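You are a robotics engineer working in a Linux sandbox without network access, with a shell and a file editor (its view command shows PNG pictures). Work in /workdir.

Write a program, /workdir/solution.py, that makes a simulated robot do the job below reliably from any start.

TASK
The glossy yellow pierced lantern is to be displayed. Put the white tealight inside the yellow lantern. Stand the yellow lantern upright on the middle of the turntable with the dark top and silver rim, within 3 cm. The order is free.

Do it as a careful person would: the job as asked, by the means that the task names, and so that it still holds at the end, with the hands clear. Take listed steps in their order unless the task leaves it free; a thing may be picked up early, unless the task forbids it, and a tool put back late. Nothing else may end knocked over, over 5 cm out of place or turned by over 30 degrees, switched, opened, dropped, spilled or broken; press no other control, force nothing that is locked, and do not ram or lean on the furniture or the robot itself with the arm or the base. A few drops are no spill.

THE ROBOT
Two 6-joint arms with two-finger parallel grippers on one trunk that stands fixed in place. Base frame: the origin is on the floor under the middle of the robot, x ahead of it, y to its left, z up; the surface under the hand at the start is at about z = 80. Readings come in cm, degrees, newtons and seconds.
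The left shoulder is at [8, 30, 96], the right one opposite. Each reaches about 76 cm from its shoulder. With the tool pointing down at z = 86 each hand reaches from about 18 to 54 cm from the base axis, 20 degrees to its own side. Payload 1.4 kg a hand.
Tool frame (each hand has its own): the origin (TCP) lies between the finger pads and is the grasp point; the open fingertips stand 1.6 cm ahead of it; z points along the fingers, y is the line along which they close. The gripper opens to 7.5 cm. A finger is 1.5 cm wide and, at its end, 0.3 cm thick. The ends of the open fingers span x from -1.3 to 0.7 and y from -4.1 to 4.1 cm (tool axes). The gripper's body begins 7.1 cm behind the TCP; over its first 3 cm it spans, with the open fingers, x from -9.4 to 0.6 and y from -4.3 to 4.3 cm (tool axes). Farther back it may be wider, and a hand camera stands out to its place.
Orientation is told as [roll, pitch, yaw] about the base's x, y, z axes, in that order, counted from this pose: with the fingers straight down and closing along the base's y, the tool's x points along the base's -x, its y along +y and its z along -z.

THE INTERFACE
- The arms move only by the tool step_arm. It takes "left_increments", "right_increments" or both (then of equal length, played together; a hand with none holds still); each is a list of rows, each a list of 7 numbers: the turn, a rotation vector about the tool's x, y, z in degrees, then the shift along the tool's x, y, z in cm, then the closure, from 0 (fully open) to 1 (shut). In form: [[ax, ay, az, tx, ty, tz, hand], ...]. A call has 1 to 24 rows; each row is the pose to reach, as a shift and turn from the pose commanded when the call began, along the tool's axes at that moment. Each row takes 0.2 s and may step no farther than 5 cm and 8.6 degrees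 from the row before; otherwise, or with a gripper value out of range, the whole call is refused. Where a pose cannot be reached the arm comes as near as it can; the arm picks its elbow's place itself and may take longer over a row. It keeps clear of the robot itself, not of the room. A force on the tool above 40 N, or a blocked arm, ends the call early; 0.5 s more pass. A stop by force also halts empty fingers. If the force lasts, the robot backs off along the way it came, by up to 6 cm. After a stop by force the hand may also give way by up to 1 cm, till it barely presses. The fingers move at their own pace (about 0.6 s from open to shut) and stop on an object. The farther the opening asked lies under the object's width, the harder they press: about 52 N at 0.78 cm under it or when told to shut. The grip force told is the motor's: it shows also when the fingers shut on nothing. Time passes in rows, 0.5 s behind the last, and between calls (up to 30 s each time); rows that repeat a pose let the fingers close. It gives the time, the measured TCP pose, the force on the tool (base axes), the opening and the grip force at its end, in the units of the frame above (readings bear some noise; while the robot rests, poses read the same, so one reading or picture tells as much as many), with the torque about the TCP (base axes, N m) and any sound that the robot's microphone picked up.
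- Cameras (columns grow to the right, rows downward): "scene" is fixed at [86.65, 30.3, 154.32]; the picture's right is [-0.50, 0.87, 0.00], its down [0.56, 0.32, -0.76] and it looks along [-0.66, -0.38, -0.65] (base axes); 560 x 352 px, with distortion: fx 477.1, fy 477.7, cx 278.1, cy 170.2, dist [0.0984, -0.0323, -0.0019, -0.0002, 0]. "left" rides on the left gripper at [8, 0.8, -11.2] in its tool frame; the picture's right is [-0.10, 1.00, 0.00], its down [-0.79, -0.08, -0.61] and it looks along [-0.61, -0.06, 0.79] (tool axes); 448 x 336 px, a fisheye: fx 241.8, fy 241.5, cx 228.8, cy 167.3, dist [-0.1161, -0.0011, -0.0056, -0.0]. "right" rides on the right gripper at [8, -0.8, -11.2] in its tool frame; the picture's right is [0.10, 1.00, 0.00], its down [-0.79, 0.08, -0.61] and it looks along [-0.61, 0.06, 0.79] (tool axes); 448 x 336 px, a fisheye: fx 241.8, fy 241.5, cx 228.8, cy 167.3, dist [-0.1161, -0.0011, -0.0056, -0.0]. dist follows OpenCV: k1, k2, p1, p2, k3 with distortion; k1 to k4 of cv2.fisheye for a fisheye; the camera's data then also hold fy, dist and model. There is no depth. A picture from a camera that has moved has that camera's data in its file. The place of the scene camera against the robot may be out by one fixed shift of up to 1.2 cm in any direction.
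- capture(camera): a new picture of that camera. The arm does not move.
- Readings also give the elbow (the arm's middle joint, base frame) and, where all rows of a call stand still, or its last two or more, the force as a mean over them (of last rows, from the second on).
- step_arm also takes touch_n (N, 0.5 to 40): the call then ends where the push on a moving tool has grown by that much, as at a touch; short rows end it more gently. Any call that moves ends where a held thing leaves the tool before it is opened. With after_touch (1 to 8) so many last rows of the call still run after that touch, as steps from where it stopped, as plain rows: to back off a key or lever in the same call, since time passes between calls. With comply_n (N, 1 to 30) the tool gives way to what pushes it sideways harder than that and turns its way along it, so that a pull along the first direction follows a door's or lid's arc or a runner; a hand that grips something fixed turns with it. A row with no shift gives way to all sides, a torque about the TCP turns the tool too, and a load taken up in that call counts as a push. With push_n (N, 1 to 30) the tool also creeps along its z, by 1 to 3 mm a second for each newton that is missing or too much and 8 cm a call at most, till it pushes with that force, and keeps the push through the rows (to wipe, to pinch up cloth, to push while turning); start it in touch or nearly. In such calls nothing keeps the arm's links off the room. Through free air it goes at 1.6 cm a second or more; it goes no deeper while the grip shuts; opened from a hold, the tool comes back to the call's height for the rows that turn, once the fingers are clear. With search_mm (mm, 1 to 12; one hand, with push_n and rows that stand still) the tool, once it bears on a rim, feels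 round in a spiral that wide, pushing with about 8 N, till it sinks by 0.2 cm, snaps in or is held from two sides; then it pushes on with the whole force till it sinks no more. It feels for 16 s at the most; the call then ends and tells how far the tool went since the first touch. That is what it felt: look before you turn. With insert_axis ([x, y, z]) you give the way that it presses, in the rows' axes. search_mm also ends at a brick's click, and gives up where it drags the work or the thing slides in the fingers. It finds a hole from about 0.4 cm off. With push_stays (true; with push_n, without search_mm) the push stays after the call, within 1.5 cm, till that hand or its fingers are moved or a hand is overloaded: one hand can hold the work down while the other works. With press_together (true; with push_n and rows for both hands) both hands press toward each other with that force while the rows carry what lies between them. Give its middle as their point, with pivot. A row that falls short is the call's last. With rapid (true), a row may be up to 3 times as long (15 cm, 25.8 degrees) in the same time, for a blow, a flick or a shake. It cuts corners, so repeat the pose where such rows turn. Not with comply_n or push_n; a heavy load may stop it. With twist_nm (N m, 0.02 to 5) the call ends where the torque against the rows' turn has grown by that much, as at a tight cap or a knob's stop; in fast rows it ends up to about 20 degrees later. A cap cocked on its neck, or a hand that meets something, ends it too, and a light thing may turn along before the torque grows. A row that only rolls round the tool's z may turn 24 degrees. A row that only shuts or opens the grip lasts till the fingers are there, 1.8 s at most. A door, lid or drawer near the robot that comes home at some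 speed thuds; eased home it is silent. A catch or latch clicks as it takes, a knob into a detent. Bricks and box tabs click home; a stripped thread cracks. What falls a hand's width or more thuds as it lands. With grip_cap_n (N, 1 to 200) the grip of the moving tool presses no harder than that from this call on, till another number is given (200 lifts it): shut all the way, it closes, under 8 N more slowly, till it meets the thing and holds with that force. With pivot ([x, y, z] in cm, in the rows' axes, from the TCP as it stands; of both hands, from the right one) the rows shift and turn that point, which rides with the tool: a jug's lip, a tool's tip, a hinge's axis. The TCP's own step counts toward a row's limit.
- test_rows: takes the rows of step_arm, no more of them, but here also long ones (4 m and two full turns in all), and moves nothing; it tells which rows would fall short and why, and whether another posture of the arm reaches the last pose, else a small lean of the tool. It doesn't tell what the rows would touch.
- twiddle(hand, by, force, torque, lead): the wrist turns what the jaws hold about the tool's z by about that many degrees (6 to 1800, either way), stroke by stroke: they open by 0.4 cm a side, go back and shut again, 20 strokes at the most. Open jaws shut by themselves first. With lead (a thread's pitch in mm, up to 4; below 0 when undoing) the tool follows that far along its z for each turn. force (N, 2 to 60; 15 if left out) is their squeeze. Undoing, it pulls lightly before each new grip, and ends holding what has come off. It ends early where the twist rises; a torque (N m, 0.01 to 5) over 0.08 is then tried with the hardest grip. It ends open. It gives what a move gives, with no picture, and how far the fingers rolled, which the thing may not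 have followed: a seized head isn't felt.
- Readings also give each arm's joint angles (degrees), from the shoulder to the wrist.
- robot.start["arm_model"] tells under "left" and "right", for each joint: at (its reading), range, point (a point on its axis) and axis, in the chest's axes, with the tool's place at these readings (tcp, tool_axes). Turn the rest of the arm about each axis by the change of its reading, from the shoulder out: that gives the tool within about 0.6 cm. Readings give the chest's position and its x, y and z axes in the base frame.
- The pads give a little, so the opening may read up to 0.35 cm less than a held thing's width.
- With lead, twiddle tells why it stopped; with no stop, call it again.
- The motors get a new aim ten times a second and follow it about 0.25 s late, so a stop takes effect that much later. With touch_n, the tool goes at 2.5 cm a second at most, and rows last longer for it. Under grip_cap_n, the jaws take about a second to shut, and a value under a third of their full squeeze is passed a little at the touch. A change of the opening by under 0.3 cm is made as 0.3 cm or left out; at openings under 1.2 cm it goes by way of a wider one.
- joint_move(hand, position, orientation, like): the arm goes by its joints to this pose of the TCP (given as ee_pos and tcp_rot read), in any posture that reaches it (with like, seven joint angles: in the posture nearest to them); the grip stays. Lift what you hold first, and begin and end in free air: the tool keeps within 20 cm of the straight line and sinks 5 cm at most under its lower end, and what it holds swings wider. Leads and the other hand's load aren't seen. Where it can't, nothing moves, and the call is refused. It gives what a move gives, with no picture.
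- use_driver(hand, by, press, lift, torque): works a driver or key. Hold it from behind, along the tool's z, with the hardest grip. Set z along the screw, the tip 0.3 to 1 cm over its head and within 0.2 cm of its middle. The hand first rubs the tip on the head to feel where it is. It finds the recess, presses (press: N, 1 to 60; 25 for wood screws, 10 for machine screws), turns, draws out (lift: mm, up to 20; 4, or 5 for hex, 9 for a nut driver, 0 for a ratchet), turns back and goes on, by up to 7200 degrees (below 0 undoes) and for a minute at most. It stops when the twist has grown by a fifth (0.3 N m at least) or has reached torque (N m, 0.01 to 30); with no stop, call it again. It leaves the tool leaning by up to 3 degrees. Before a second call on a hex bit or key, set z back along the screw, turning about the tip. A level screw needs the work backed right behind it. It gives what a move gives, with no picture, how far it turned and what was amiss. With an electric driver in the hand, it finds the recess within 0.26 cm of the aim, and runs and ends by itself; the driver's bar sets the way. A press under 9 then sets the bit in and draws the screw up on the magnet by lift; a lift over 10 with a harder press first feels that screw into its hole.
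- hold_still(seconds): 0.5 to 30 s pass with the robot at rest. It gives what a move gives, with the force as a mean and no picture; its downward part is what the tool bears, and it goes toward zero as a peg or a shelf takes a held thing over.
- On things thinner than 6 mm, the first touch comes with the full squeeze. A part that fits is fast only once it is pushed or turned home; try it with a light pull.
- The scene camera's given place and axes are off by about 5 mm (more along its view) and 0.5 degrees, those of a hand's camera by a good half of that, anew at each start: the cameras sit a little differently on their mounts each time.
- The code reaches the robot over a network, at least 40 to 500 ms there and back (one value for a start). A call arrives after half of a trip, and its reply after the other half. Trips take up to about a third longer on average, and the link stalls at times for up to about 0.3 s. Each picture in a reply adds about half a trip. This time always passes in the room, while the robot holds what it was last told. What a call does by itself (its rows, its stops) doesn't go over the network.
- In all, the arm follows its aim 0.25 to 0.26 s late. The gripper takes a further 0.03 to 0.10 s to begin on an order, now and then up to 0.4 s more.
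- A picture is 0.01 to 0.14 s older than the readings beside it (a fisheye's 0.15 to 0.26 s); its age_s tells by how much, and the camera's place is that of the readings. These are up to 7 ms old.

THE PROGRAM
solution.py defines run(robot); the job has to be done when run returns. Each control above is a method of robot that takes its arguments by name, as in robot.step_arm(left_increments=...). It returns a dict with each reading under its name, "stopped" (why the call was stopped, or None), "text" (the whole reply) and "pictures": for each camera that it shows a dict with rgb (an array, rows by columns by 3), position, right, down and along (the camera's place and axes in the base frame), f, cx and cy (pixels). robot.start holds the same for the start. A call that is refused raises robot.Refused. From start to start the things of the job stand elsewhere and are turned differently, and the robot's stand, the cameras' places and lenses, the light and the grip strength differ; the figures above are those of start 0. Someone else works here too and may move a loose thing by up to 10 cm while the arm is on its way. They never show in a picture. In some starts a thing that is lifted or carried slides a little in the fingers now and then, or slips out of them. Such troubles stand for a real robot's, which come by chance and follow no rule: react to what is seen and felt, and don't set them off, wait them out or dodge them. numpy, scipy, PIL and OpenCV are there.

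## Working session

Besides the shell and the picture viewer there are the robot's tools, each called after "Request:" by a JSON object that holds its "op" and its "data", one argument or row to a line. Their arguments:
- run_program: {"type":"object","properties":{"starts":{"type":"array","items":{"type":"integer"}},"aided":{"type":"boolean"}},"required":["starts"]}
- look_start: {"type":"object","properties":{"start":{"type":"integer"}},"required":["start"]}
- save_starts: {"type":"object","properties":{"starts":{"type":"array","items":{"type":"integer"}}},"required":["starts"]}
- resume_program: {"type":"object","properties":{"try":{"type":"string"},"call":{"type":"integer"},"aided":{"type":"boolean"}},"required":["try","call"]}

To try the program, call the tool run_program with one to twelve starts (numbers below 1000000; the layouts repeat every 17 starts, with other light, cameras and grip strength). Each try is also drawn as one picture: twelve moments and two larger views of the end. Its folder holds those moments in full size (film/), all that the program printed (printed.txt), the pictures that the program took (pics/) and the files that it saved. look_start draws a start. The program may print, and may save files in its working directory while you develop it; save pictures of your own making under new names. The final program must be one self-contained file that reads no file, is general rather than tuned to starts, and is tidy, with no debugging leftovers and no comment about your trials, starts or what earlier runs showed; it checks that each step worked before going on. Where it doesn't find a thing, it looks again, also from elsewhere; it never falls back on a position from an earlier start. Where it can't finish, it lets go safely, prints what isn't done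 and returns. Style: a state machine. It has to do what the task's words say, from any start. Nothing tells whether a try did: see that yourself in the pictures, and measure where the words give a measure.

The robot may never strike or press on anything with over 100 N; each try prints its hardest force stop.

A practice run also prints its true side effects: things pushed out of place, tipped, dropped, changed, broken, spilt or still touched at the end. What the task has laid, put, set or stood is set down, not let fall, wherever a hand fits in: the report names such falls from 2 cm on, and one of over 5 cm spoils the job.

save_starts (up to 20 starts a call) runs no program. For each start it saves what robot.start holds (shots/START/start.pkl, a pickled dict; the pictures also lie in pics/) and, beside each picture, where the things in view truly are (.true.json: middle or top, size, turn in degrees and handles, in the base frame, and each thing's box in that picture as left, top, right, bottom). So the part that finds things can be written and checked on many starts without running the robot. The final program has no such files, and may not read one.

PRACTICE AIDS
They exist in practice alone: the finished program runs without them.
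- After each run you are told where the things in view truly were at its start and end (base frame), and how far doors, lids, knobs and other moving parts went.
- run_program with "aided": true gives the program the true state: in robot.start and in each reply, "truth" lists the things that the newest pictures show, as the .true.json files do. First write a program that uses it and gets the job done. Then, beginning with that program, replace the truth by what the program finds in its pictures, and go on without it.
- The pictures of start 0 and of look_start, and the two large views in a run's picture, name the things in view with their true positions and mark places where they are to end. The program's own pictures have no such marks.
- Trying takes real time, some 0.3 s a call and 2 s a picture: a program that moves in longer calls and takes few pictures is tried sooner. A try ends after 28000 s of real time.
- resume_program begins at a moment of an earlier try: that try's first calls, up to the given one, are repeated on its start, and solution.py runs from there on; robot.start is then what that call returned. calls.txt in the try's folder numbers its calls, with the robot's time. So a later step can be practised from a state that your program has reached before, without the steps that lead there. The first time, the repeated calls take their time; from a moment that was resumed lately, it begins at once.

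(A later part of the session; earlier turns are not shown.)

View /workdir/my/rights.png

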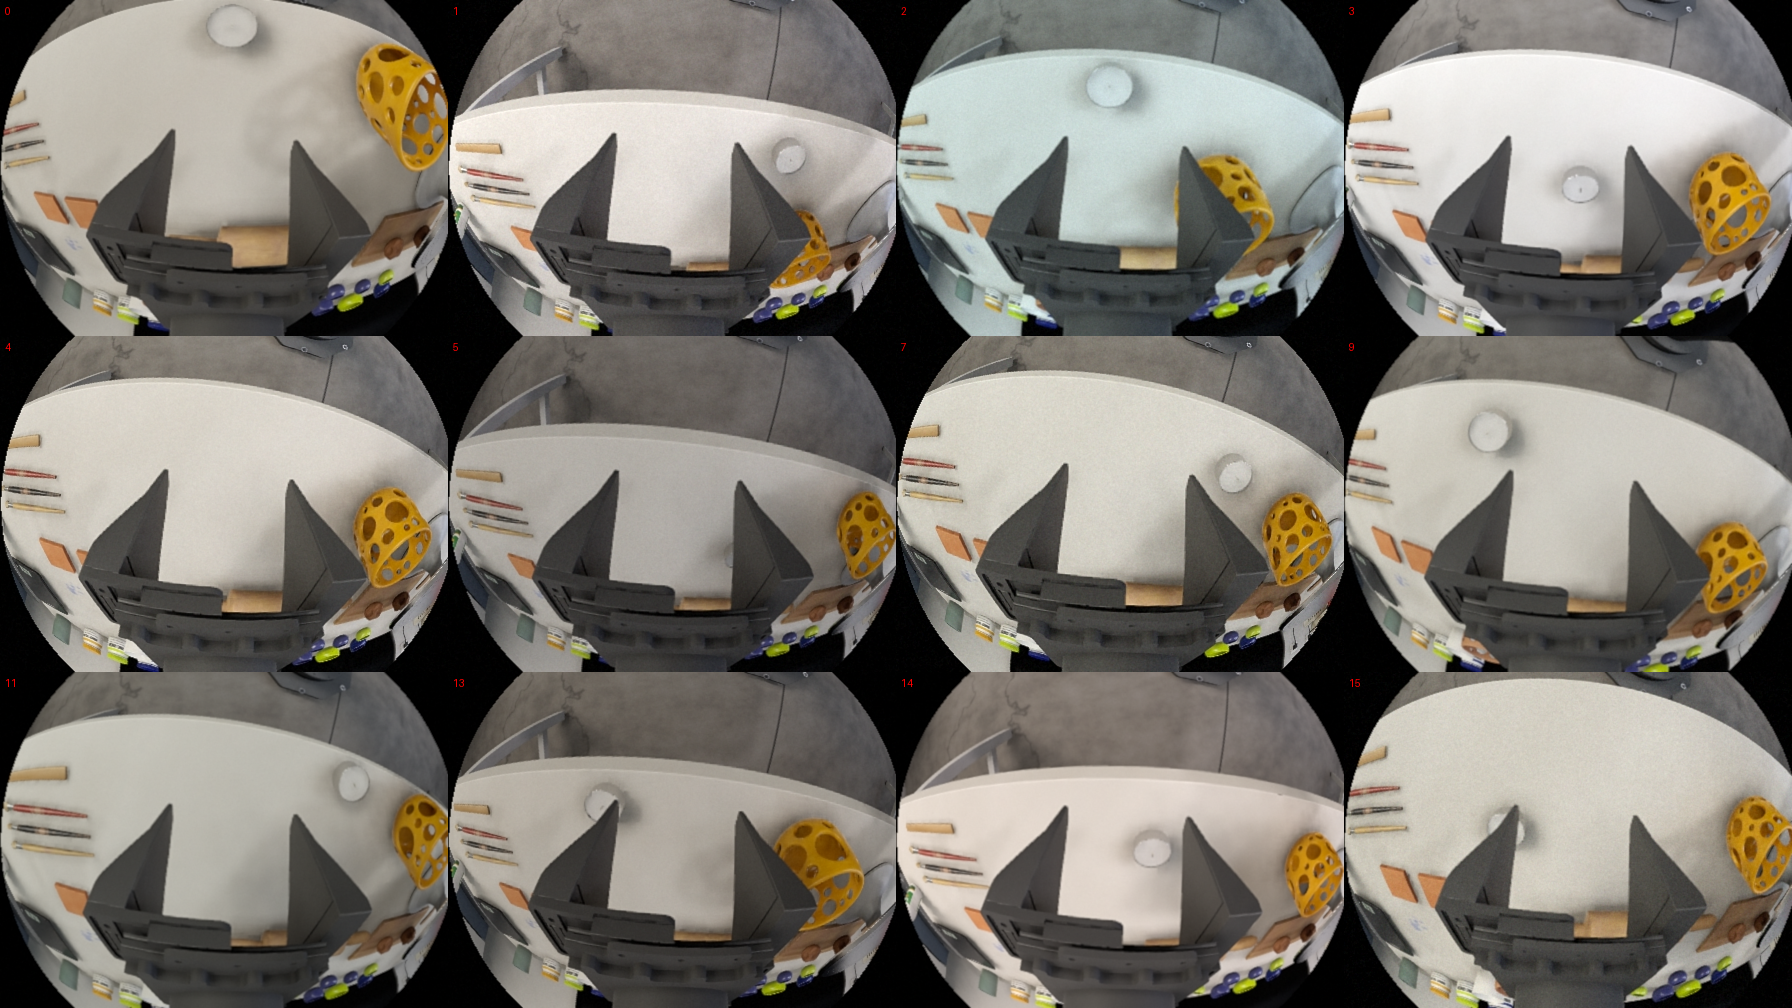

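View /workdir/my/lanterns.png

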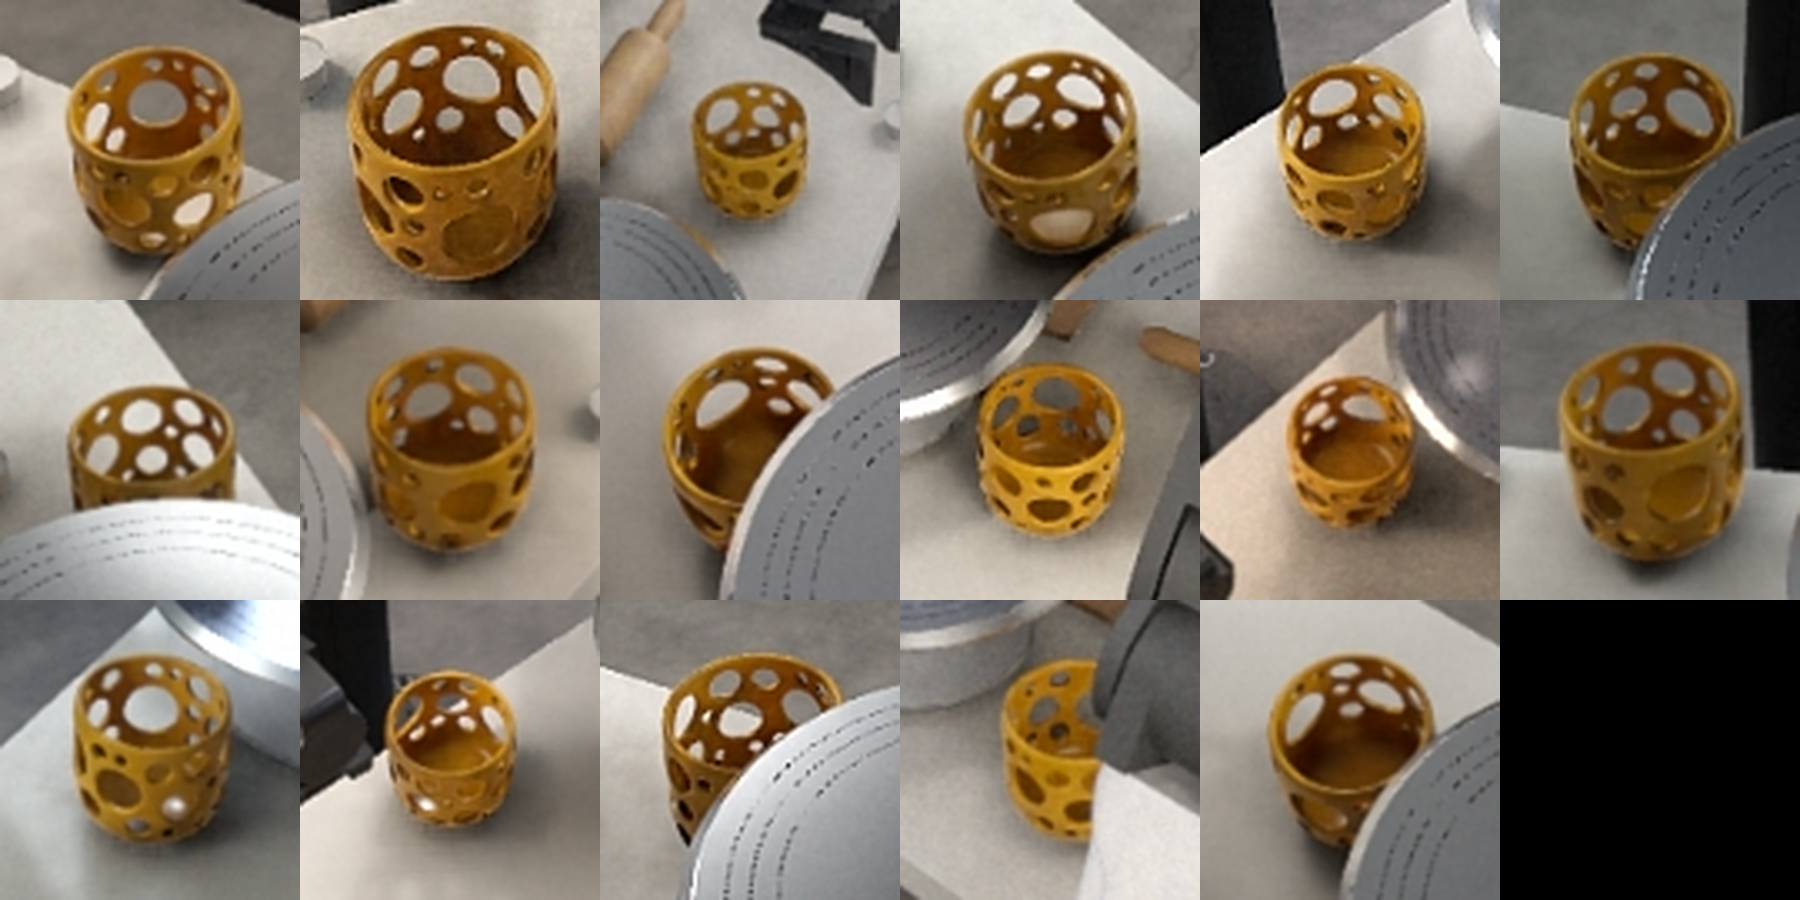

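```bash
cd /workdir; cat > base.py <<'EOF'
import numpy as np, cv2, pickle
from scipy.spatial.transform import Rotation as Rot
R0 = np.diag([-1., 1., -1.])
def pose(rep, h):
    return np.array(rep[h+'_ee_pos'], float), Rot.from_euler('xyz', rep[h+'_tcp_rot'], degrees=True).as_matrix() @ R0
def rpy(r, p, y):
    return Rot.from_euler('xyz', [r, p, y], degrees=True).as_matrix() @ R0
class Dev:
    def __init__(s, robot):
        s.r = robot; s.rep = robot.start; s.log = [('start', robot.start)]; s.grip = {'left': 0., 'right': 0.}
    def move(s, h, p, R, grip=None, step=3., astep=6., hold=0, **kw):
        p0, Ra = pose(s.rep, h)
        if grip is not None: s.grip[h] = grip
        d = Ra.T @ (np.array(p, float) - p0); w = Rot.from_matrix(Ra.T @ R).as_rotvec(degrees=True)
        n = int(max(1, np.ceil(np.linalg.norm(d)/step), np.ceil(np.linalg.norm(w)/astep)))
        n = min(n, 24-hold)
        rows = [[*map(float, w*k/n), *map(float, d*k/n), s.grip[h]] for k in range(1, n+1)]
        rows += [rows[-1]]*hold
        s.rep = s.r.step_arm(**{h+'_increments': rows}, **kw)
        s.log.append(('move', s.rep))
        print(h, 'goal', np.round(p, 2), 'got', s.rep[h+'_ee_pos'], s.rep[h+'_tcp_rot'], 'F', s.rep[h+'_force'], 'w', s.rep[h+'_gripper_width'], s.rep['stopped'], list(s.rep.get('pictures', {})), 't', s.rep['t'])
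        return s.rep
    def cap(s, c, tag=''):
        r = s.r.capture(camera=c); s.log.append(('cap '+c+' '+tag, r)); return r
    def save(s):
        pickle.dump(s.log, open('log.pkl', 'wb'))
EOF
cat base.py > solution.py; cat >> solution.py <<'EOF'
def run(robot):
    d = Dev(robot)
    print([k for k in dir(robot) if not k.startswith('_')])
    r = d.move('right', [38, -30, 108], rpy(0, -20, 0))
    print(r['text']); print(list(r))
    r = d.cap('right'); print(r['text']); print(list(r))
    d.move('left', [32, 30, 110], rpy(0, -20, 0))
    r = d.move('left', [40, 12, 122], rpy(0, -90, -45))
    r = d.move('left', [34, 2, 122], rpy(0, -100, -80))
    print(r['text'])
    d.move('right', [36, -14, 116], rpy(0, 0, 0))
    d.cap('left')
    d.move('right', [36, -14, 116], rpy(0, 0, 0), grip=0.5, hold=4)
    d.cap('left')
    d.move('right', [36, -14, 116], rpy(0, 0, 45))
    d.cap('left')
    d.move('right', [36, -14, 116], rpy(0, 0, 90))
    d.cap('left')
    d.move('right', [36, -14, 116], rpy(0, 0, 90), grip=1, hold=4)
    d.cap('left'); d.cap('right'); d.cap('scene')
    d.save()
EOF
```

```text
(no output)
```

Request:
{"op": "run_program", "data": {
  "starts": [0],
  "aided": true
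}}

```text
start 0: the program ran to its end; ended at 19 s after 17 calls; force stops 0; side effects: none; picture: runs/002_start0/film.png
truly, at the start (base frame, cm): tealight middle [32.7, -30.3, 80.8], turned -17.0 degrees; pierced lantern middle [35.5, -14.4, 84.5], turned 31.0 degrees; top of the turntable top [47.0, 10.0, 92.5], turned -90.0 degrees; rolling pin middle [58.5, -24.0, 82.8], turned -90.0 degrees; turntable platter middle [47.0, 10.0, 91.9], turned to -0.0 degrees (shut 0.0, open 90.0); turntable base middle [47.0, 10.0, 85.1], turned -90.0 degrees; bisque test tile middle [57.0, -52.0, 80.4], turned -90.0 degrees; cut-out clay disc middle [68.0, -23.0, 80.9], turned -90.0 degrees; cut-out clay disc middle [70.0, -25.0, 80.9], turned -90.0 degrees; scrap dish middle [70.0, -23.0, 81.8], turned -90.0 degrees; pierced leather-hard cup middle [72.0, -40.0, 84.5], turned -50.0 degrees; stirring stick middle [35.0, -66.0, 80.2], turned -92.0 degrees; bisque test tile middle [57.0, -62.0, 80.4], turned -90.0 degrees; large ball of soft clay middle [65.0, 16.0, 83.4]; liner brush middle [43.3, -66.0, 80.5], turned -89.0 degrees; mop brush middle [40.0, -66.0, 80.5], turned -92.0 degrees
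truly, at the end (base frame, cm): tealight middle [32.7, -30.3, 80.8], turned -17.0 degrees; pierced lantern middle [35.5, -14.4, 84.5], turned 31.0 degrees; top of the turntable top [47.0, 10.0, 92.5], turned -90.0 degrees; turntable platter middle [47.0, 10.0, 91.9], turned to -0.0 degrees (shut 0.0, open 90.0); rolling pin middle [58.5, -24.0, 82.8], turned -90.0 degrees; turntable base middle [47.0, 10.0, 85.1], turned -90.0 degrees; cut-out clay disc middle [68.0, -23.0, 80.9], turned -90.0 degrees; scrap dish middle [70.0, -23.0, 81.8], turned -90.0 degrees; cut-out clay disc middle [70.0, -25.0, 80.9], turned -90.0 degrees; bisque test tile middle [57.0, -52.0, 80.4], turned -90.0 degrees
truly, parts that move: turntable platter turns from 0 (shut) to 90 (open) degrees: -0 at the start, -0 to -0 on the way, -0 at the end; drill trigger slides from 0 (shut) to 8 (open) mm: -0 at the start, -0 to -0 on the way, -0 at the end
ght_tcp_rot: [0.0, -19.2, 0.1]
right_force: [-3.1, -1.5, -4.0]
right_moment: [0.03, 0.03, 0.03]
right_gripper_width: 7.51
right_grip_force: 0.0
right_joint angles: [-0.1, 6.3, 0.0, 75.6, 78.9, 90.0, -0.2]
right_elbow: [10.9, -30.0, 122.18]
right joints allow a turn about the tool's z of: [120.0, -120.0]
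chest position: [-0.02, -0.0, 95.99]
chest axes: [[1.0, 0.0, 0.0], [0.0, 1.0, 0.0], [0.0, 0.0, 1.0]]
['stopped', 'text', 't', 'left_ee_pos', 'left_tcp_rot', 'left_force', 'left_moment', 'left_gripper_width', 'left_grip_force', 'left_joint angles', 'left_elbow', 'right_ee_pos', 'right_tcp_rot', 'right_force', 'right_moment', 'right_gripper_width', 'right_grip_force', 'right_joint angles', 'right_elbow', "right joints allow a turn about the tool's z of", 'chest position', 'chest axes', 'truth', 'pictures']
taken
['stopped', 'text', 'taken', 'truth', 'pictures']
left goal [ 32  30 110] got [31.95, 29.92, 109.41] [0.0, -19.3, -0.2] F [-0.6, -1.4, -3.1] w 7.51 None [] t 5.0
left goal [ 40  12 122] got [39.83, 12.41, 122.95] [122.2, -88.7, -166.4] F [-0.2, 1.2, 3.0] w 7.51 None [] t 8.6
left goal [ 34   2 122] got [34.16, 2.08, 122.16] [-178.8, -79.6, 99.0] F [1.7, -0.5, 3.0] w 7.51 None [] t 10.8
t: 10.8
left_ee_pos: [34.16, 2.08, 122.16]
left_tcp_rot: [-178.8, -79.6, 99.0]
left_force: [1.7, -0.5, 3.0]
left_moment: [0.03, 0.07, 0.0]
left_gripper_width: 7.51
left_grip_force: 0.0
left_joint angles: [23.8, -15.0, 0.0, 119.5, -32.7, 35.4, 15.2]
left_elbow: [1.6, 31.9, 121.5]
right_ee_pos: [38.07, -30.04, 107.57]
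right_tcp_rot: [0.0, -19.3, 0.1]
right_force: [0.5, -0.6, -2.0]
right_moment: [-0.02, 0.0, 0.01]
right_gripper_width: 7.51
right_grip_force: 0.0
right_joint angles: [-0.1, 6.3, 0.0, 75.5, 78.9, 90.0, -0.2]
right_elbow: [10.9, -30.0, 122.18]
left joints allow a turn about the tool's z of: [130.0, -100.0]
chest position: [-0.02, -0.0, 95.99]
chest axes: [[1.0, 0.0, 0.0], [0.0, 1.0, 0.0], [0.0, 0.0, 1.0]]
right goal [ 36 -14 116] got [37.5, -27.04, 109.57] [0.3, -16.9, 0.4] F [-4.1, -0.6, -3.5] w 7.51 None [] t 12.0
right goal [ 36 -14 116] got [37.43, -26.8, 109.58] [0.3, -16.8, 0.1] F [-2.4, -0.7, -2.4] w 3.81 None [] t 13.8
right goal [ 36 -14 116] got [37.43, -26.6, 109.57] [0.4, -16.8, 0.5] F [-0.2, -0.6, 0.3] w 3.81 None [] t 15.2
right goal [ 36 -14 116] got [37.32, -26.21, 109.5] [-0.2, -16.5, 3.1] F [-3.0, -0.6, -1.7] w 3.81 None [] t 16.5
right goal [ 36 -14 116] got [37.26, -25.84, 109.49] [-0.8, -16.4, 6.1] F [-0.3, -0.5, -0.4] w 0.0 None [] t 17.9
```

```bash
cd /workdir; ls -R runs/002_start0 | head -60; cat runs/002_start0/calls.txt | cut -c1-250; head -30 runs/002_start0/printed.txt; python3 -c "
import pickle
L=pickle.load(open('runs/002_start0/log.pkl','rb'))
for t,r in L:
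    print(t, r['text'][:300].replace('\n',' | '), '....', r['text'][-200:].replace('\n',' | '))
"
```

```text
runs/002_start0:
calls.txt
film
film.png
log.pkl
pics
printed.txt
solution.py

runs/002_start0/film:
00_0s.png
01_0s.png
02_5s.png
03_5s.png
04_11s.png
05_11s.png
06_16s.png
07_16s.png
08_19s.png
09_19s.png
10_19s.png
11_19s.png

runs/002_start0/pics:
000_left.json
000_left.png
000_right.json
000_right.png
000_scene.json
000_scene.png
002_right.json
002_right.png
009_left.json
009_left.png
011_left.json
011_left.png
013_left.json
013_left.png
016_left.json
016_left.png
018_left.json
018_left.png
019_right.json
019_right.png
020_scene.json
020_scene.png
1 2.2 s step_arm
2 2.5 s capture
3 5.0 s step_arm
4 8.6 s step_arm
5 10.8 s step_arm
6 12.0 s step_arm
7 12.2 s capture
8 13.8 s step_arm
9 14.1 s capture
10 15.2 s step_arm
11 15.4 s capture
12 16.5 s step_arm
13 16.8 s capture
14 17.9 s step_arm
15 18.1 s capture
16 18.5 s capture
17 18.9 s capture
['Refused', 'start']
right goal [ 38 -30 108] got [38.07, -30.05, 107.51] [0.0, -19.2, 0.1] F [-3.1, -1.5, -4.0] w 7.51 None [] t 2.2
t: 2.2
left_ee_pos: [30.8, 29.96, 88.56]
left_tcp_rot: [0.4, -0.7, -0.6]
left_force: [-0.5, -0.6, 0.1]
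left_moment: [0.0, -0.01, 0.02]
left_gripper_width: 7.51
left_grip_force: 0.0
left_joint angles: [0.4, 7.8, 0.0, 118.2, 53.4, 90.4, -0.3]
left_elbow: [11.58, 30.0, 122.19]
right_ee_pos: [38.07, -30.05, 107.51]
right_tcp_rot: [0.0, -19.2, 0.1]
right_force: [-3.1, -1.5, -4.0]
right_moment: [0.03, 0.03, 0.03]
right_gripper_width: 7.51
right_grip_force: 0.0
right_joint angles: [-0.1, 6.3, 0.0, 75.6, 78.9, 90.0, -0.2]
right_elbow: [10.9, -30.0, 122.18]
right joints allow a turn about the tool's z of: [120.0, -120.0]
chest position: [-0.02, -0.0, 95.99]
chest axes: [[1.0, 0.0, 0.0], [0.0, 1.0, 0.0], [0.0, 0.0, 1.0]]
['stopped', 'text', 't', 'left_ee_pos', 'left_tcp_rot', 'left_force', 'left_moment', 'left_gripper_width', 'left_grip_force', 'left_joint angles', 'left_elbow', 'right_ee_pos', 'right_tcp_rot', 'right_force', 'right_moment', 'right_gripper_width', 'right_grip_force', 'right_joint angles', 'right_elbow', "right joints allow a turn about the tool's z of", 'chest position', 'chest axes', 'truth', 'pictures']
taken
['stopped', 'text', 'taken', 'truth', 'pictures']
left goal [ 32  30 110] got [31.95, 29.92, 109.41] [0.0, -19.3, -0.2] F [-0.6, -1.4, -3.1] w 7.51 None [] t 5.0
left goal [ 40  12 122] got [39.83, 12.41, 122.95] [122.2, -88.7, -166.4] F [-0.2, 1.2, 3.0] w 7.51 None [] t 8.6
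left goal [ 34   2 122] got [34.16, 2.08, 122.16] [-178.8, -79.6, 99.0] F [1.7, -0.5, 3.0] w 7.51 None [] t 10.8
t: 10.8
left_ee_pos: [34.16, 2.08, 122.16]
start t: 0.0 | left_ee_pos: [30.79, 29.97, 88.56] | left_tcp_rot: [0.4, -0.7, -0.6] | left_force: [-0.3, -0.7, 0.3] | left_moment: [-0.02, 0.02, 0.0] | left_gripper_width: 7.51 | left_grip_force: 0.1 | left_joint angles: [0.3, 7.8, 0.0, 118.2, 53.4, 90.4, -0.3] | left_elbow: [11.58, 30.0, 122.19] | right_ee_pos: [39.71, -3 .... 1 | right_joint angles: [-0.3, 26.7, 0.0, 93.3, 59.9, 89.6, -0.4] | right_elbow: [19.9, -30.11, 119.58] | chest position: [-0.02, -0.0, 95.99] | chest axes: [[1.0, 0.0, 0.0], [0.0, 1.0, 0.0], [0.0, 0.0, 1.0]]
move t: 2.2 | left_ee_pos: [30.8, 29.96, 88.56] | left_tcp_rot: [0.4, -0.7, -0.6] | left_force: [-0.5, -0.6, 0.1] | left_moment: [0.0, -0.01, 0.02] | left_gripper_width: 7.51 | left_grip_force: 0.0 | left_joint angles: [0.4, 7.8, 0.0, 118.2, 53.4, 90.4, -0.3] | left_elbow: [11.58, 30.0, 122.19] | right_ee_pos: [38.07, -30 .... right_elbow: [10.9, -30.0, 122.18] | right joints allow a turn about the tool's z of: [120.0, -120.0] | chest position: [-0.02, -0.0, 95.99] | chest axes: [[1.0, 0.0, 0.0], [0.0, 1.0, 0.0], [0.0, 0.0, 1.0]]
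cap right  taken .... taken
move t: 5.0 | left_ee_pos: [31.95, 29.92, 109.41] | left_tcp_rot: [0.0, -19.3, -0.2] | left_force: [-0.6, -1.4, -3.1] | left_moment: [0.05, -0.09, 0.06] | left_gripper_width: 7.51 | left_grip_force: 0.0 | left_joint angles: [0.2, -5.2, 0.0, 82.5, 83.4, 90.0, 0.0] | left_elbow: [5.6, 30.01, 122.31] | right_ee_pos: [38.07,  ....  | right_elbow: [10.9, -30.0, 122.18] | left joints allow a turn about the tool's z of: [120.0, -120.0] | chest position: [-0.02, -0.0, 95.99] | chest axes: [[1.0, 0.0, 0.0], [0.0, 1.0, 0.0], [0.0, 0.0, 1.0]]
move t: 8.6 | left_ee_pos: [39.83, 12.41, 122.95] | left_tcp_rot: [122.2, -88.7, -166.4] | left_force: [-0.2, 1.2, 3.0] | left_moment: [0.02, 0.05, 0.01] | left_gripper_width: 7.51 | left_grip_force: 0.0 | left_joint angles: [15.5, -24.6, 0.0, 112.2, 1.7, 61.3, -0.7] | left_elbow: [-2.69, 32.4, 119.99] | right_ee_pos: [38 ....  | right_elbow: [10.9, -30.0, 122.18] | left joints allow a turn about the tool's z of: [110.0, -110.0] | chest position: [-0.02, -0.0, 95.99] | chest axes: [[1.0, 0.0, 0.0], [0.0, 1.0, 0.0], [0.0, 0.0, 1.0]]
move t: 10.8 | left_ee_pos: [34.16, 2.08, 122.16] | left_tcp_rot: [-178.8, -79.6, 99.0] | left_force: [1.7, -0.5, 3.0] | left_moment: [0.03, 0.07, 0.0] | left_gripper_width: 7.51 | left_grip_force: 0.0 | left_joint angles: [23.8, -15.0, 0.0, 119.5, -32.7, 35.4, 15.2] | left_elbow: [1.6, 31.9, 121.5] | right_ee_pos: [38.07 ....  | right_elbow: [10.9, -30.0, 122.18] | left joints allow a turn about the tool's z of: [130.0, -100.0] | chest position: [-0.02, -0.0, 95.99] | chest axes: [[1.0, 0.0, 0.0], [0.0, 1.0, 0.0], [0.0, 0.0, 1.0]]
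move t: 12.0 | left_ee_pos: [34.17, 2.08, 122.15] | left_tcp_rot: [-178.6, -79.6, 98.9] | left_force: [1.3, -0.4, 1.2] | left_moment: [0.03, 0.03, 0.01] | left_gripper_width: 7.51 | left_grip_force: 0.1 | left_joint angles: [23.7, -14.9, 0.0, 119.5, -32.6, 35.4, 15.2] | left_elbow: [1.6, 31.9, 121.5] | right_ee_pos: [37.5 .... ; short by 1.8 cm and 2.0 degrees) | right joints allow a turn about the tool's z of: [120.0, -130.0] | chest position: [-0.02, -0.0, 95.99] | chest axes: [[1.0, 0.0, 0.0], [0.0, 1.0, 0.0], [0.0, 0.0, 1.0]]
cap left  taken .... taken
move t: 13.8 | left_ee_pos: [34.16, 2.07, 122.13] | left_tcp_rot: [-178.5, -79.6, 98.8] | left_force: [0.2, 0.6, 0.7] | left_moment: [0.06, 0.04, 0.01] | left_gripper_width: 7.51 | left_grip_force: 0.1 | left_joint angles: [23.8, -14.9, 0.0, 119.5, -32.7, 35.4, 15.2] | left_elbow: [1.6, 31.9, 121.5] | right_ee_pos: [37.43 .... ; short by 2.8 cm and 3.0 degrees) | right joints allow a turn about the tool's z of: [110.0, -130.0] | chest position: [-0.02, -0.0, 95.99] | chest axes: [[1.0, 0.0, 0.0], [0.0, 1.0, 0.0], [0.0, 0.0, 1.0]]
cap left  taken .... taken
move t: 15.2 | left_ee_pos: [34.16, 2.07, 122.12] | left_tcp_rot: [-178.5, -79.6, 98.7] | left_force: [-0.2, 0.7, 1.8] | left_moment: [0.04, 0.04, 0.05] | left_gripper_width: 7.51 | left_grip_force: 0.1 | left_joint angles: [23.8, -14.9, 0.0, 119.5, -32.7, 35.4, 15.2] | left_elbow: [1.6, 31.9, 121.5] | right_ee_pos: [37.4 .... ; short by 1.6 cm and 5.0 degrees) | right joints allow a turn about the tool's z of: [120.0, -130.0] | chest position: [-0.02, -0.0, 95.99] | chest axes: [[1.0, 0.0, 0.0], [0.0, 1.0, 0.0], [0.0, 0.0, 1.0]]
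cap left  taken .... taken
move t: 16.5 | left_ee_pos: [34.15, 2.07, 122.11] | left_tcp_rot: [-178.4, -79.6, 98.6] | left_force: [-0.8, 0.5, 1.5] | left_moment: [0.03, 0.02, 0.04] | left_gripper_width: 7.51 | left_grip_force: 0.1 | left_joint angles: [23.8, -14.9, 0.0, 119.5, -32.7, 35.4, 15.2] | left_elbow: [1.6, 31.9, 121.5] | right_ee_pos: [37.3 .... ; short by 0.6 cm and 3.0 degrees) | right joints allow a turn about the tool's z of: [120.0, -130.0] | chest position: [-0.02, -0.0, 95.99] | chest axes: [[1.0, 0.0, 0.0], [0.0, 1.0, 0.0], [0.0, 0.0, 1.0]]
cap left  taken .... taken
move t: 17.9 | left_ee_pos: [34.15, 2.06, 122.1] | left_tcp_rot: [-178.3, -79.6, 98.5] | left_force: [1.1, 0.0, 0.9] | left_moment: [0.01, 0.01, 0.05] | left_gripper_width: 7.51 | left_grip_force: 0.1 | left_joint angles: [23.8, -14.9, 0.0, 119.5, -32.7, 35.4, 15.2] | left_elbow: [1.6, 31.9, 121.5] | right_ee_pos: [37.26, .... ; short by 0.6 cm and 3.0 degrees) | right joints allow a turn about the tool's z of: [120.0, -120.0] | chest position: [-0.02, -0.0, 95.99] | chest axes: [[1.0, 0.0, 0.0], [0.0, 1.0, 0.0], [0.0, 0.0, 1.0]]
cap left  taken .... taken
cap right  taken .... taken
cap scene  taken .... taken
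```

View /workdir/runs/002_start0/film.png

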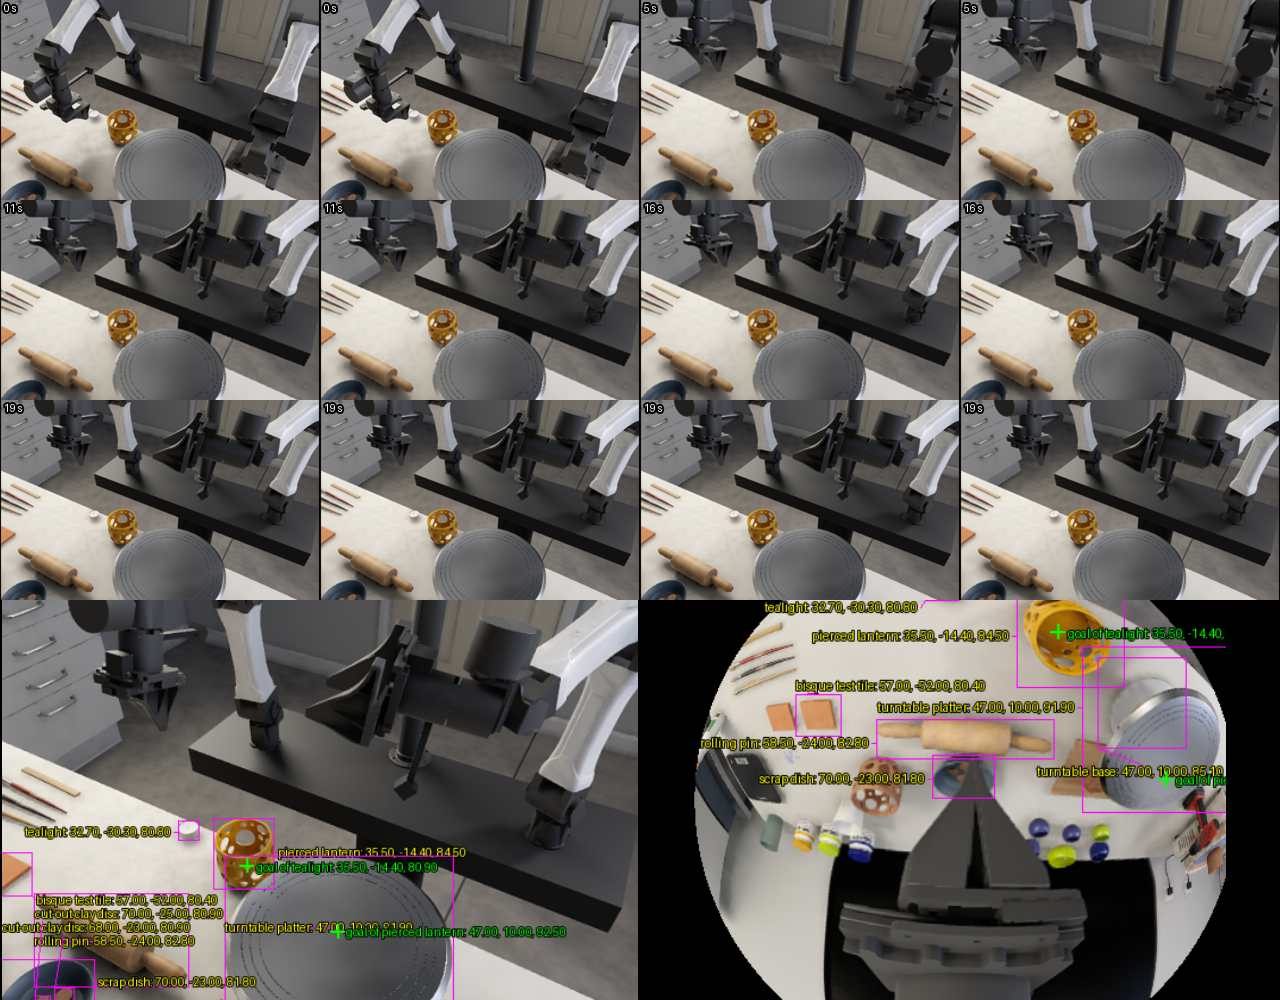

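```bash
cd /workdir; python3 -c "
import pickle
L=pickle.load(open('runs/002_start0/log.pkl','rb'))
print(L[6][1]['text']); print({k:v for k,v in L[6][1].items() if k not in ('text','truth','pictures')}); print(L[2][1]['truth'])
from PIL import Image
W=Image.new('RGB',(896*2,672))
W.paste(Image.open('runs/002_start0/pics/009_left.png').resize((896,672),Image.LANCZOS),(0,0))
W.paste(Image.open('runs/002_start0/pics/019_right.png').resize((896,672),Image.LANCZOS),(896,0))
W.save('my/a.png')
" | cut -c1-1500
```

```text
t: 12.0
left_ee_pos: [34.17, 2.08, 122.15]
left_tcp_rot: [-178.6, -79.6, 98.9]
left_force: [1.3, -0.4, 1.2]
left_moment: [0.03, 0.03, 0.01]
left_gripper_width: 7.51
left_grip_force: 0.1
left_joint angles: [23.7, -14.9, 0.0, 119.5, -32.6, 35.4, 15.2]
left_elbow: [1.6, 31.9, 121.5]
right_ee_pos: [37.5, -27.04, 109.57]
right_tcp_rot: [0.3, -16.9, 0.4]
right_force: [-4.1, -0.6, -3.5]
right_moment: [0.01, -0.06, 0.05]
right_gripper_width: 7.51
right_grip_force: 0.0
right_joint angles: [5.4, 10.0, 0.0, 65.7, 87.5, 91.1, 4.8]
right_elbow: [12.61, -29.41, 122.01]
right hand out of reach, approached as far as the arm can: row 2 (row 2: joint 4 at its end (1 is at the shoulder); short by 1.8 cm and 2.0 degrees)
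right joints allow a turn about the tool's z of: [120.0, -130.0]
chest position: [-0.02, -0.0, 95.99]
chest axes: [[1.0, 0.0, 0.0], [0.0, 1.0, 0.0], [0.0, 0.0, 1.0]]
{'stopped': None, 't': 12.0, 'left_ee_pos': [34.17, 2.08, 122.15], 'left_tcp_rot': [-178.6, -79.6, 98.9], 'left_force': [1.3, -0.4, 1.2], 'left_moment': [0.03, 0.03, 0.01], 'left_gripper_width': 7.51, 'left_grip_force': 0.1, 'left_joint angles': [23.7, -14.9, 0.0, 119.5, -32.6, 35.4, 15.2], 'left_elbow': [1.6, 31.9, 121.5], 'right_ee_pos': [37.5, -27.04, 109.57], 'right_tcp_rot': [0.3, -16.9, 0.4], 'right_force': [-4.1, -0.6, -3.5], 'right_moment': [0.01, -0.06, 0.05], 'right_gripper_width': 7.51, 'right_grip_force': 0.0, 'right_joint angles': [5.4, 10.0, 0.0, 65.7, 87.5, 91.1, 4.8], 'right_elbow': [12.61, -29.41, 122.01], 'right hand out of reach, approached as far as the arm can': 'row 2 (row 2: joint 4 at its end (1 is at the shoulder); short by 1.8 cm and 2.0 degrees)', "right joints allow a turn about the tool's z of": [120.0, -130.0], 'chest position': [-0.02, -0.0, 95.99], 'chest axes': [[1.0, 0.0, 0.0], [0.0, 1.0, 0.0], [0.0, 0.0, 1.0]]}
[{'name': 'tealight', 'centre': [32.7, -30.3, 80.8], 'size': [3.8, 3.8, 1.7], 'yaw': -17.0, 'tilt': 0, 'foot_top_z': [80.0, 81.7]}, {'name': 'pierced lantern', 'centre': [35.5, -14.4, 84.5], 'size': [10.2, 10.2, 9.0], 'yaw': 31.0, 'tilt': 0, 'foot_top_z': [80.0, 88.9]}, {'name': 'top of the turntable', 'top': [47.0, 10.0, 92.5], 'size': [20.0, 20.0], 'yaw': -90.0}, {'name': 'turntable platter', 'centre': [47.0, 10.0, 91.9], 'handles': [[32.2, 10.0, 91.9]], 'moves': 'turns', 'axis': [0.0, 0.0, 1.0], 'pivot': [47.0, 10.0, 92.5], 'now': -0.0, 'shut_open': [0.0, 90.0]}, {'name': 'turntable base', 'centre': [47.0, 10.0, 85.1], 'size': [18.8, 18.8, 10.2], 'yaw': -90.0, 'tilt':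 0, 'foot_top_z': [80.0, 90.2]}, {'name': 'rolling pin', 'centre': [58.5, -24.0, 82.8], 'size': [30.0, 5.5, 5.5], 'yaw': -90.0, 'tilt': 0, 'foot_top_z': [80.0, 85.5], 'handles': [[58.5, -13.0, 82.8], [58.5, -35.0, 82.7]]}, {'name': 'bisque test tile', 'centre': [57.0, -52.0, 80.4], 'size': [7.0, 7.0, 0.9], 'yaw': -90.0, 'tilt': 0, 'foot_top_z': [80.0, 80.9]}, {'name': 'cordless drill', 'centre': [65.8, 49.9, 89.3], 'size': [12.6, 6.2, 18.6], 'yaw': 10.0, 'tilt': 0, 'foot_top_z': [80.0, 98.5]}, {'name': 'cut-out clay disc', 'centre': [68.0, -23.0, 80.9], 'size': [2.4, 2.4, 0.5], 'yaw': -90.0, 'tilt': 0, 'foot_top_z': [80.7, 81.2]}, {'name': 'clay board', 'centre': [65.5, 10.0, 80.6], 'size': [26.0, 17.0, 1.2], 'yaw': -88.0, 'tilt': 0, 'foot_top_z': [80.0, 81.2]}, {'name': 'cut-out clay disc', 'centre': [70.0, -
```

View /workdir/my/a.png

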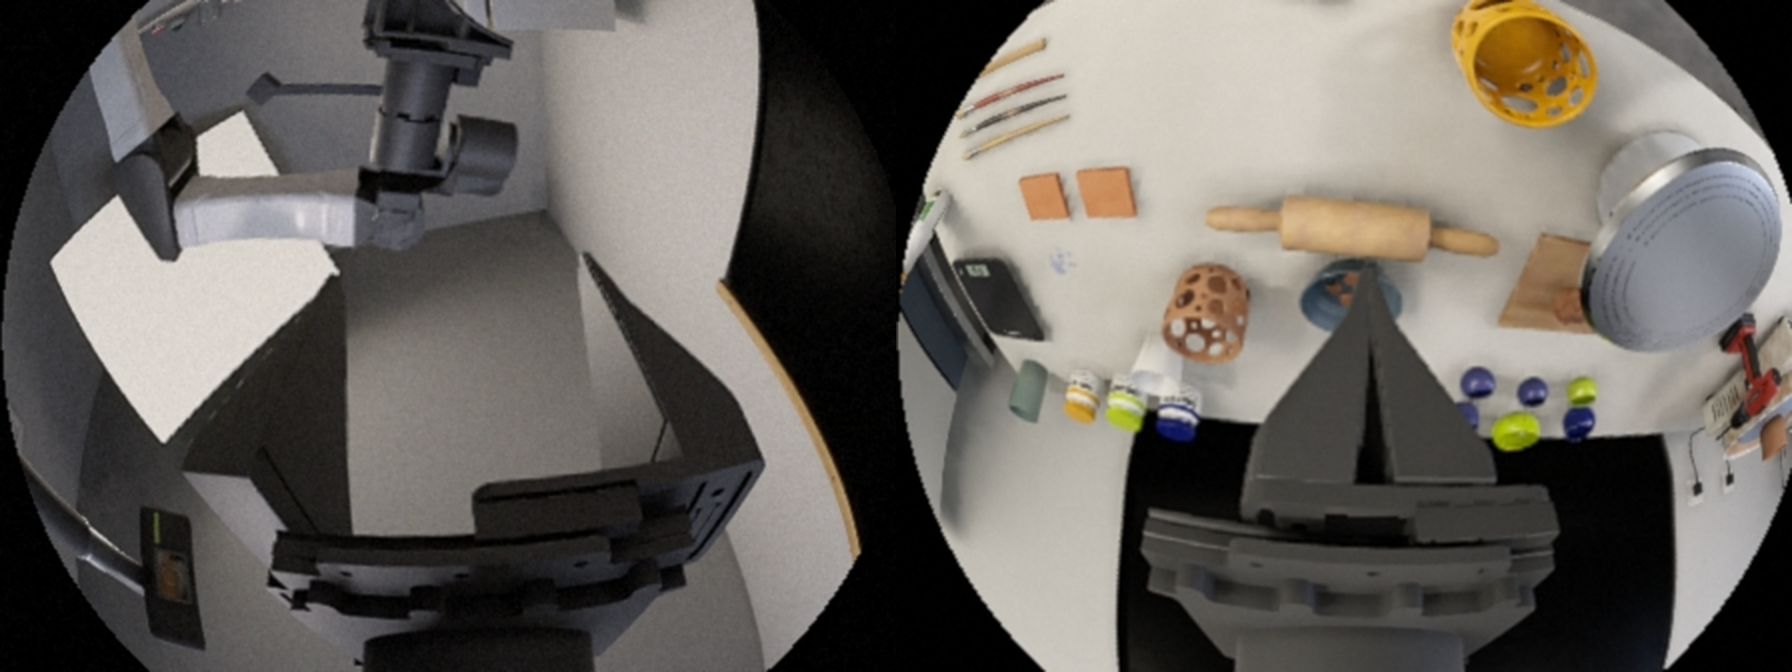

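```bash
cd /workdir; cat > geo.py <<'EOF'
import numpy as np, cv2
from scipy.spatial.transform import Rotation as Rot
R0 = np.diag([-1., 1., -1.])
def rpy(r, p, y):
    return Rot.from_euler('xyz', [r, p, y], degrees=True).as_matrix() @ R0
def pose(rep, h):
    return np.array(rep[h+'_ee_pos'], float), rpy(*rep[h+'_tcp_rot'])
class Cam:
    def __init__(s, pic):
        s.rgb = pic['rgb']; s.p = np.array(pic['position'], float)
        M = np.array([pic['right'], pic['down'], pic['along']], float).T
        u, _, vt = np.linalg.svd(M); s.R = u @ vt
        s.f = np.array([pic['f'], pic.get('fy', pic['f'])]); s.c = np.array([pic['cx'], pic['cy']])
        s.k = np.array(pic['dist'], float); s.fish = pic['model'] == 'fisheye'
    def moved(s, w, t=(0, 0, 0), about=None):
        import copy
        o = copy.copy(s); D = Rot.from_rotvec(w).as_matrix()
        a = s.p if about is None else about
        o.R = D @ s.R; o.p = a + D @ (s.p - a) + t
        return o
    def local(s, Q):
        k = s.k
        if s.fish:
            r = np.hypot(Q[..., 0], Q[..., 1]) + 1e-12; th = np.minimum(np.arctan2(r, Q[..., 2]), 1.35); t2 = th*th
            d = th*(1 + t2*(k[0] + t2*(k[1] + t2*(k[2] + t2*k[3]))))
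            xy = Q[..., :2]*(d/r)[..., None]
        else:
            z = np.maximum(Q[..., 2], 1e-3); x = Q[..., 0]/z; y = Q[..., 1]/z; r2 = np.minimum(x*x+y*y, 1.5)
            g = 1 + r2*(k[0] + r2*(k[1] + r2*k[4]))
            xy = np.stack([x*g + 2*k[2]*x*y + k[3]*(r2+2*x*x), y*g + k[2]*(r2+2*y*y) + 2*k[3]*x*y], -1)
        return xy*s.f + s.c
    def project(s, P):
        return s.local((np.asarray(P, float) - s.p) @ s.R)
    def rays(s, uv):
        uv = np.asarray(uv, float); xy = (uv - s.c)/s.f; k = s.k
        if s.fish:
            d = np.hypot(xy[..., 0], xy[..., 1]) + 1e-12; th = d.copy()
            for _ in range(30):
                t2 = th*th; th = np.minimum(d/(1 + t2*(k[0] + t2*(k[1] + t2*(k[2] + t2*k[3])))), 1.35)
            Q = np.concatenate([xy*(np.sin(th)/d)[..., None], np.cos(th)[..., None]], -1)
        else:
            q = xy.copy()
            for _ in range(10):
                Q = np.concatenate([q, np.ones(q.shape[:-1]+(1,))], -1)
                q = q + xy - (s.local(Q) - s.c)/s.f
            Q = np.concatenate([q, np.ones(q.shape[:-1]+(1,))], -1); Q /= np.linalg.norm(Q, axis=-1, keepdims=True)
        return Q @ s.R.T
    def on_plane(s, uv, z):
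        d = s.rays(uv); return s.p + d*((z - s.p[2])/d[..., 2])[..., None]
def circle(c, r, n=72):
    a = np.arange(n)*2*np.pi/n
    return np.array(c, float) + r*np.stack([np.cos(a), np.sin(a), 0*a], -1)
LIM = np.array([[-148, 148], [-88, 118], [2, 175], [-88, 88], [2, 178], [-118, 118]], float)
def ik(h, p, R):
    """returns joints (right-arm convention) and margin"""
    sg = 1 if h == 'right' else -1
    W = np.array(p, float) - 4.39*R[:, 0] - 16.64*R[:, 2] - [6, -30*sg, 96]
    q1 = np.arctan2(W[1], W[0]); A = Rot.from_rotvec([0, 0, q1]).as_matrix()
    W = A.T @ W; T = A.T @ R; z = T[:, 2]
    u = np.array([z[0], 0, z[2]]); u /= np.linalg.norm(u)
    P = W - 7.39*u - [2, 0, 0]; D = np.hypot(P[0], P[2])
    c = (D*D - 26.39**2 - 25.23**2)/(2*26.39*25.23)
    if abs(c) > 1: return None, -(D - 51.62)*5 - 10
    e = np.arccos(c); q2 = np.arctan2(P[0], P[2]) - np.arctan2(25.23*np.sin(e), 26.39 + 25.23*c)
    q4 = np.degrees(e) + 13.77; q5 = np.degrees(np.arctan2(u[0], u[2])) % 360 - np.degrees(q2) - q4
    q6 = 90 - sg*np.degrees(np.arcsin(z[1]))
    a6 = np.cross([0, 1, 0], u)
    q7 = np.degrees(np.arctan2(np.cross(a6, T[:, 0]) @ z, a6 @ T[:, 0]))*sg
    q = np.array([np.degrees(q1)*sg, np.degrees(q2), q4, q5, q6, q7])
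    m = min((q - LIM[:, 0]).min(), (LIM[:, 1] - q).min(), np.degrees(e) - 10)
    return q, m
EOF
python3 -c "
from geo import *
import pickle
np.set_printoptions(precision=1,suppress=True)
L=pickle.load(open('runs/002_start0/log.pkl','rb'))
for t,r in L:
    if 'left_ee_pos' in r:
        for h in ['left','right']:
            print(h, ik(h,*pose(r,h))[0], r[h+'_joint angles'])
from PIL import Image
out=[]
def draw(pic,truth):
    c=Cam(pic); im=cv2.resize(c.rgb,None,fx=2,fy=2,interpolation=cv2.INTER_CUBIC)
    def pl(P,col):
        for u in c.project(P): cv2.circle(im,(int(u[0]*2+1),int(u[1]*2+1)),1,col,-1)
    for t in truth:
        if t['name']=='tealight': pl(circle(t['centre'][:2]+[81.7],1.9,24),(255,0,0))
        if t['name']=='pierced lantern': pl(circle(t['centre'][:2]+[88.9],4.7),(0,0,255))
        if t['name']=='top of the turntable': pl(circle(t['top'],14.8),(0,255,0))
        if t['name']=='bisque test tile': pl(np.array(t['centre'])+[[3.5,3.5,.5],[3.5,-3.5,.5],[-3.5,3.5,.5],[-3.5,-3.5,.5]],(0,255,0))
    return im
tr=L[0][1]['truth']
a=draw(L[0][1]['pictures']['right'],tr); b=draw(L[2][1]['pictures']['right'],tr)
c=draw(L[0][1]['pictures']['scene'],tr)
W=np.zeros((672+704,1792,3),np.uint8); W[:672]=np.hstack([a,b]); W[672:,:1120]=c
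Image.fromarray(W).save('my/a.png')
"
```

```text
left [  0.4   7.7 118.3  53.4  90.4  -0.2] [0.3, 7.8, 0.0, 118.2, 53.4, 90.4, -0.3]
right [-0.3 26.6 93.4 59.9 89.6 -0.4] [-0.3, 26.7, 0.0, 93.3, 59.9, 89.6, -0.4]
left [  0.4   7.7 118.2  53.4  90.4  -0.2] [0.4, 7.8, 0.0, 118.2, 53.4, 90.4, -0.3]
right [-0.1  6.3 75.5 78.9 89.9 -0.2] [-0.1, 6.3, 0.0, 75.6, 78.9, 90.0, -0.2]
left [ 0.2 -5.3 82.5 83.4 90.  -0. ] [0.2, -5.2, 0.0, 82.5, 83.4, 90.0, 0.0]
right [-0.1  6.4 75.4 79.  89.9 -0.2] [-0.1, 6.3, 0.0, 75.5, 78.9, 90.0, -0.2]
left [ 15.4 -24.6 112.2   1.7  61.2  -0.7] [15.5, -24.6, 0.0, 112.2, 1.7, 61.3, -0.7]
right [-0.1  6.3 75.5 78.9 89.9 -0.2] [-0.1, 6.3, 0.0, 75.5, 78.9, 90.0, -0.2]
left [ 23.7 -14.9 119.5 -32.7  35.3  15.2] [23.8, -15.0, 0.0, 119.5, -32.7, 35.4, 15.2]
right [-0.1  6.3 75.5 79.  89.9 -0.2] [-0.1, 6.3, 0.0, 75.5, 78.9, 90.0, -0.2]
left [ 23.7 -15.  119.5 -32.7  35.4  15.2] [23.7, -14.9, 0.0, 119.5, -32.6, 35.4, 15.2]
right [ 5.3 10.  65.8 87.4 91.1  4.7] [5.4, 10.0, 0.0, 65.7, 87.5, 91.1, 4.8]
left [ 23.7 -15.  119.5 -32.7  35.4  15.2] [23.8, -14.9, 0.0, 119.5, -32.7, 35.4, 15.2]
right [ 5.8 10.  65.7 87.5 91.3  5.4] [5.7, 10.0, 0.0, 65.7, 87.5, 91.3, 5.4]
left [ 23.7 -14.9 119.5 -32.8  35.3  15.3] [23.8, -14.9, 0.0, 119.5, -32.7, 35.4, 15.2]
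right [ 6.1 10.  65.7 87.5 91.2  5.3] [6.1, 10.0, 0.0, 65.7, 87.5, 91.3, 5.3]
left [ 23.7 -14.9 119.6 -32.8  35.3  15.3] [23.8, -14.9, 0.0, 119.5, -32.7, 35.4, 15.2]
right [ 7.1 10.1 65.7 87.7 91.3  3.8] [7.0, 10.1, 0.0, 65.7, 87.7, 91.3, 3.8]
left [ 23.7 -14.9 119.6 -32.8  35.3  15.3] [23.8, -14.9, 0.0, 119.5, -32.7, 35.4, 15.2]
right [ 8.  10.2 65.6 87.8 91.3  1.9] [8.0, 10.2, 0.0, 65.6, 87.8, 91.3, 1.9]
```

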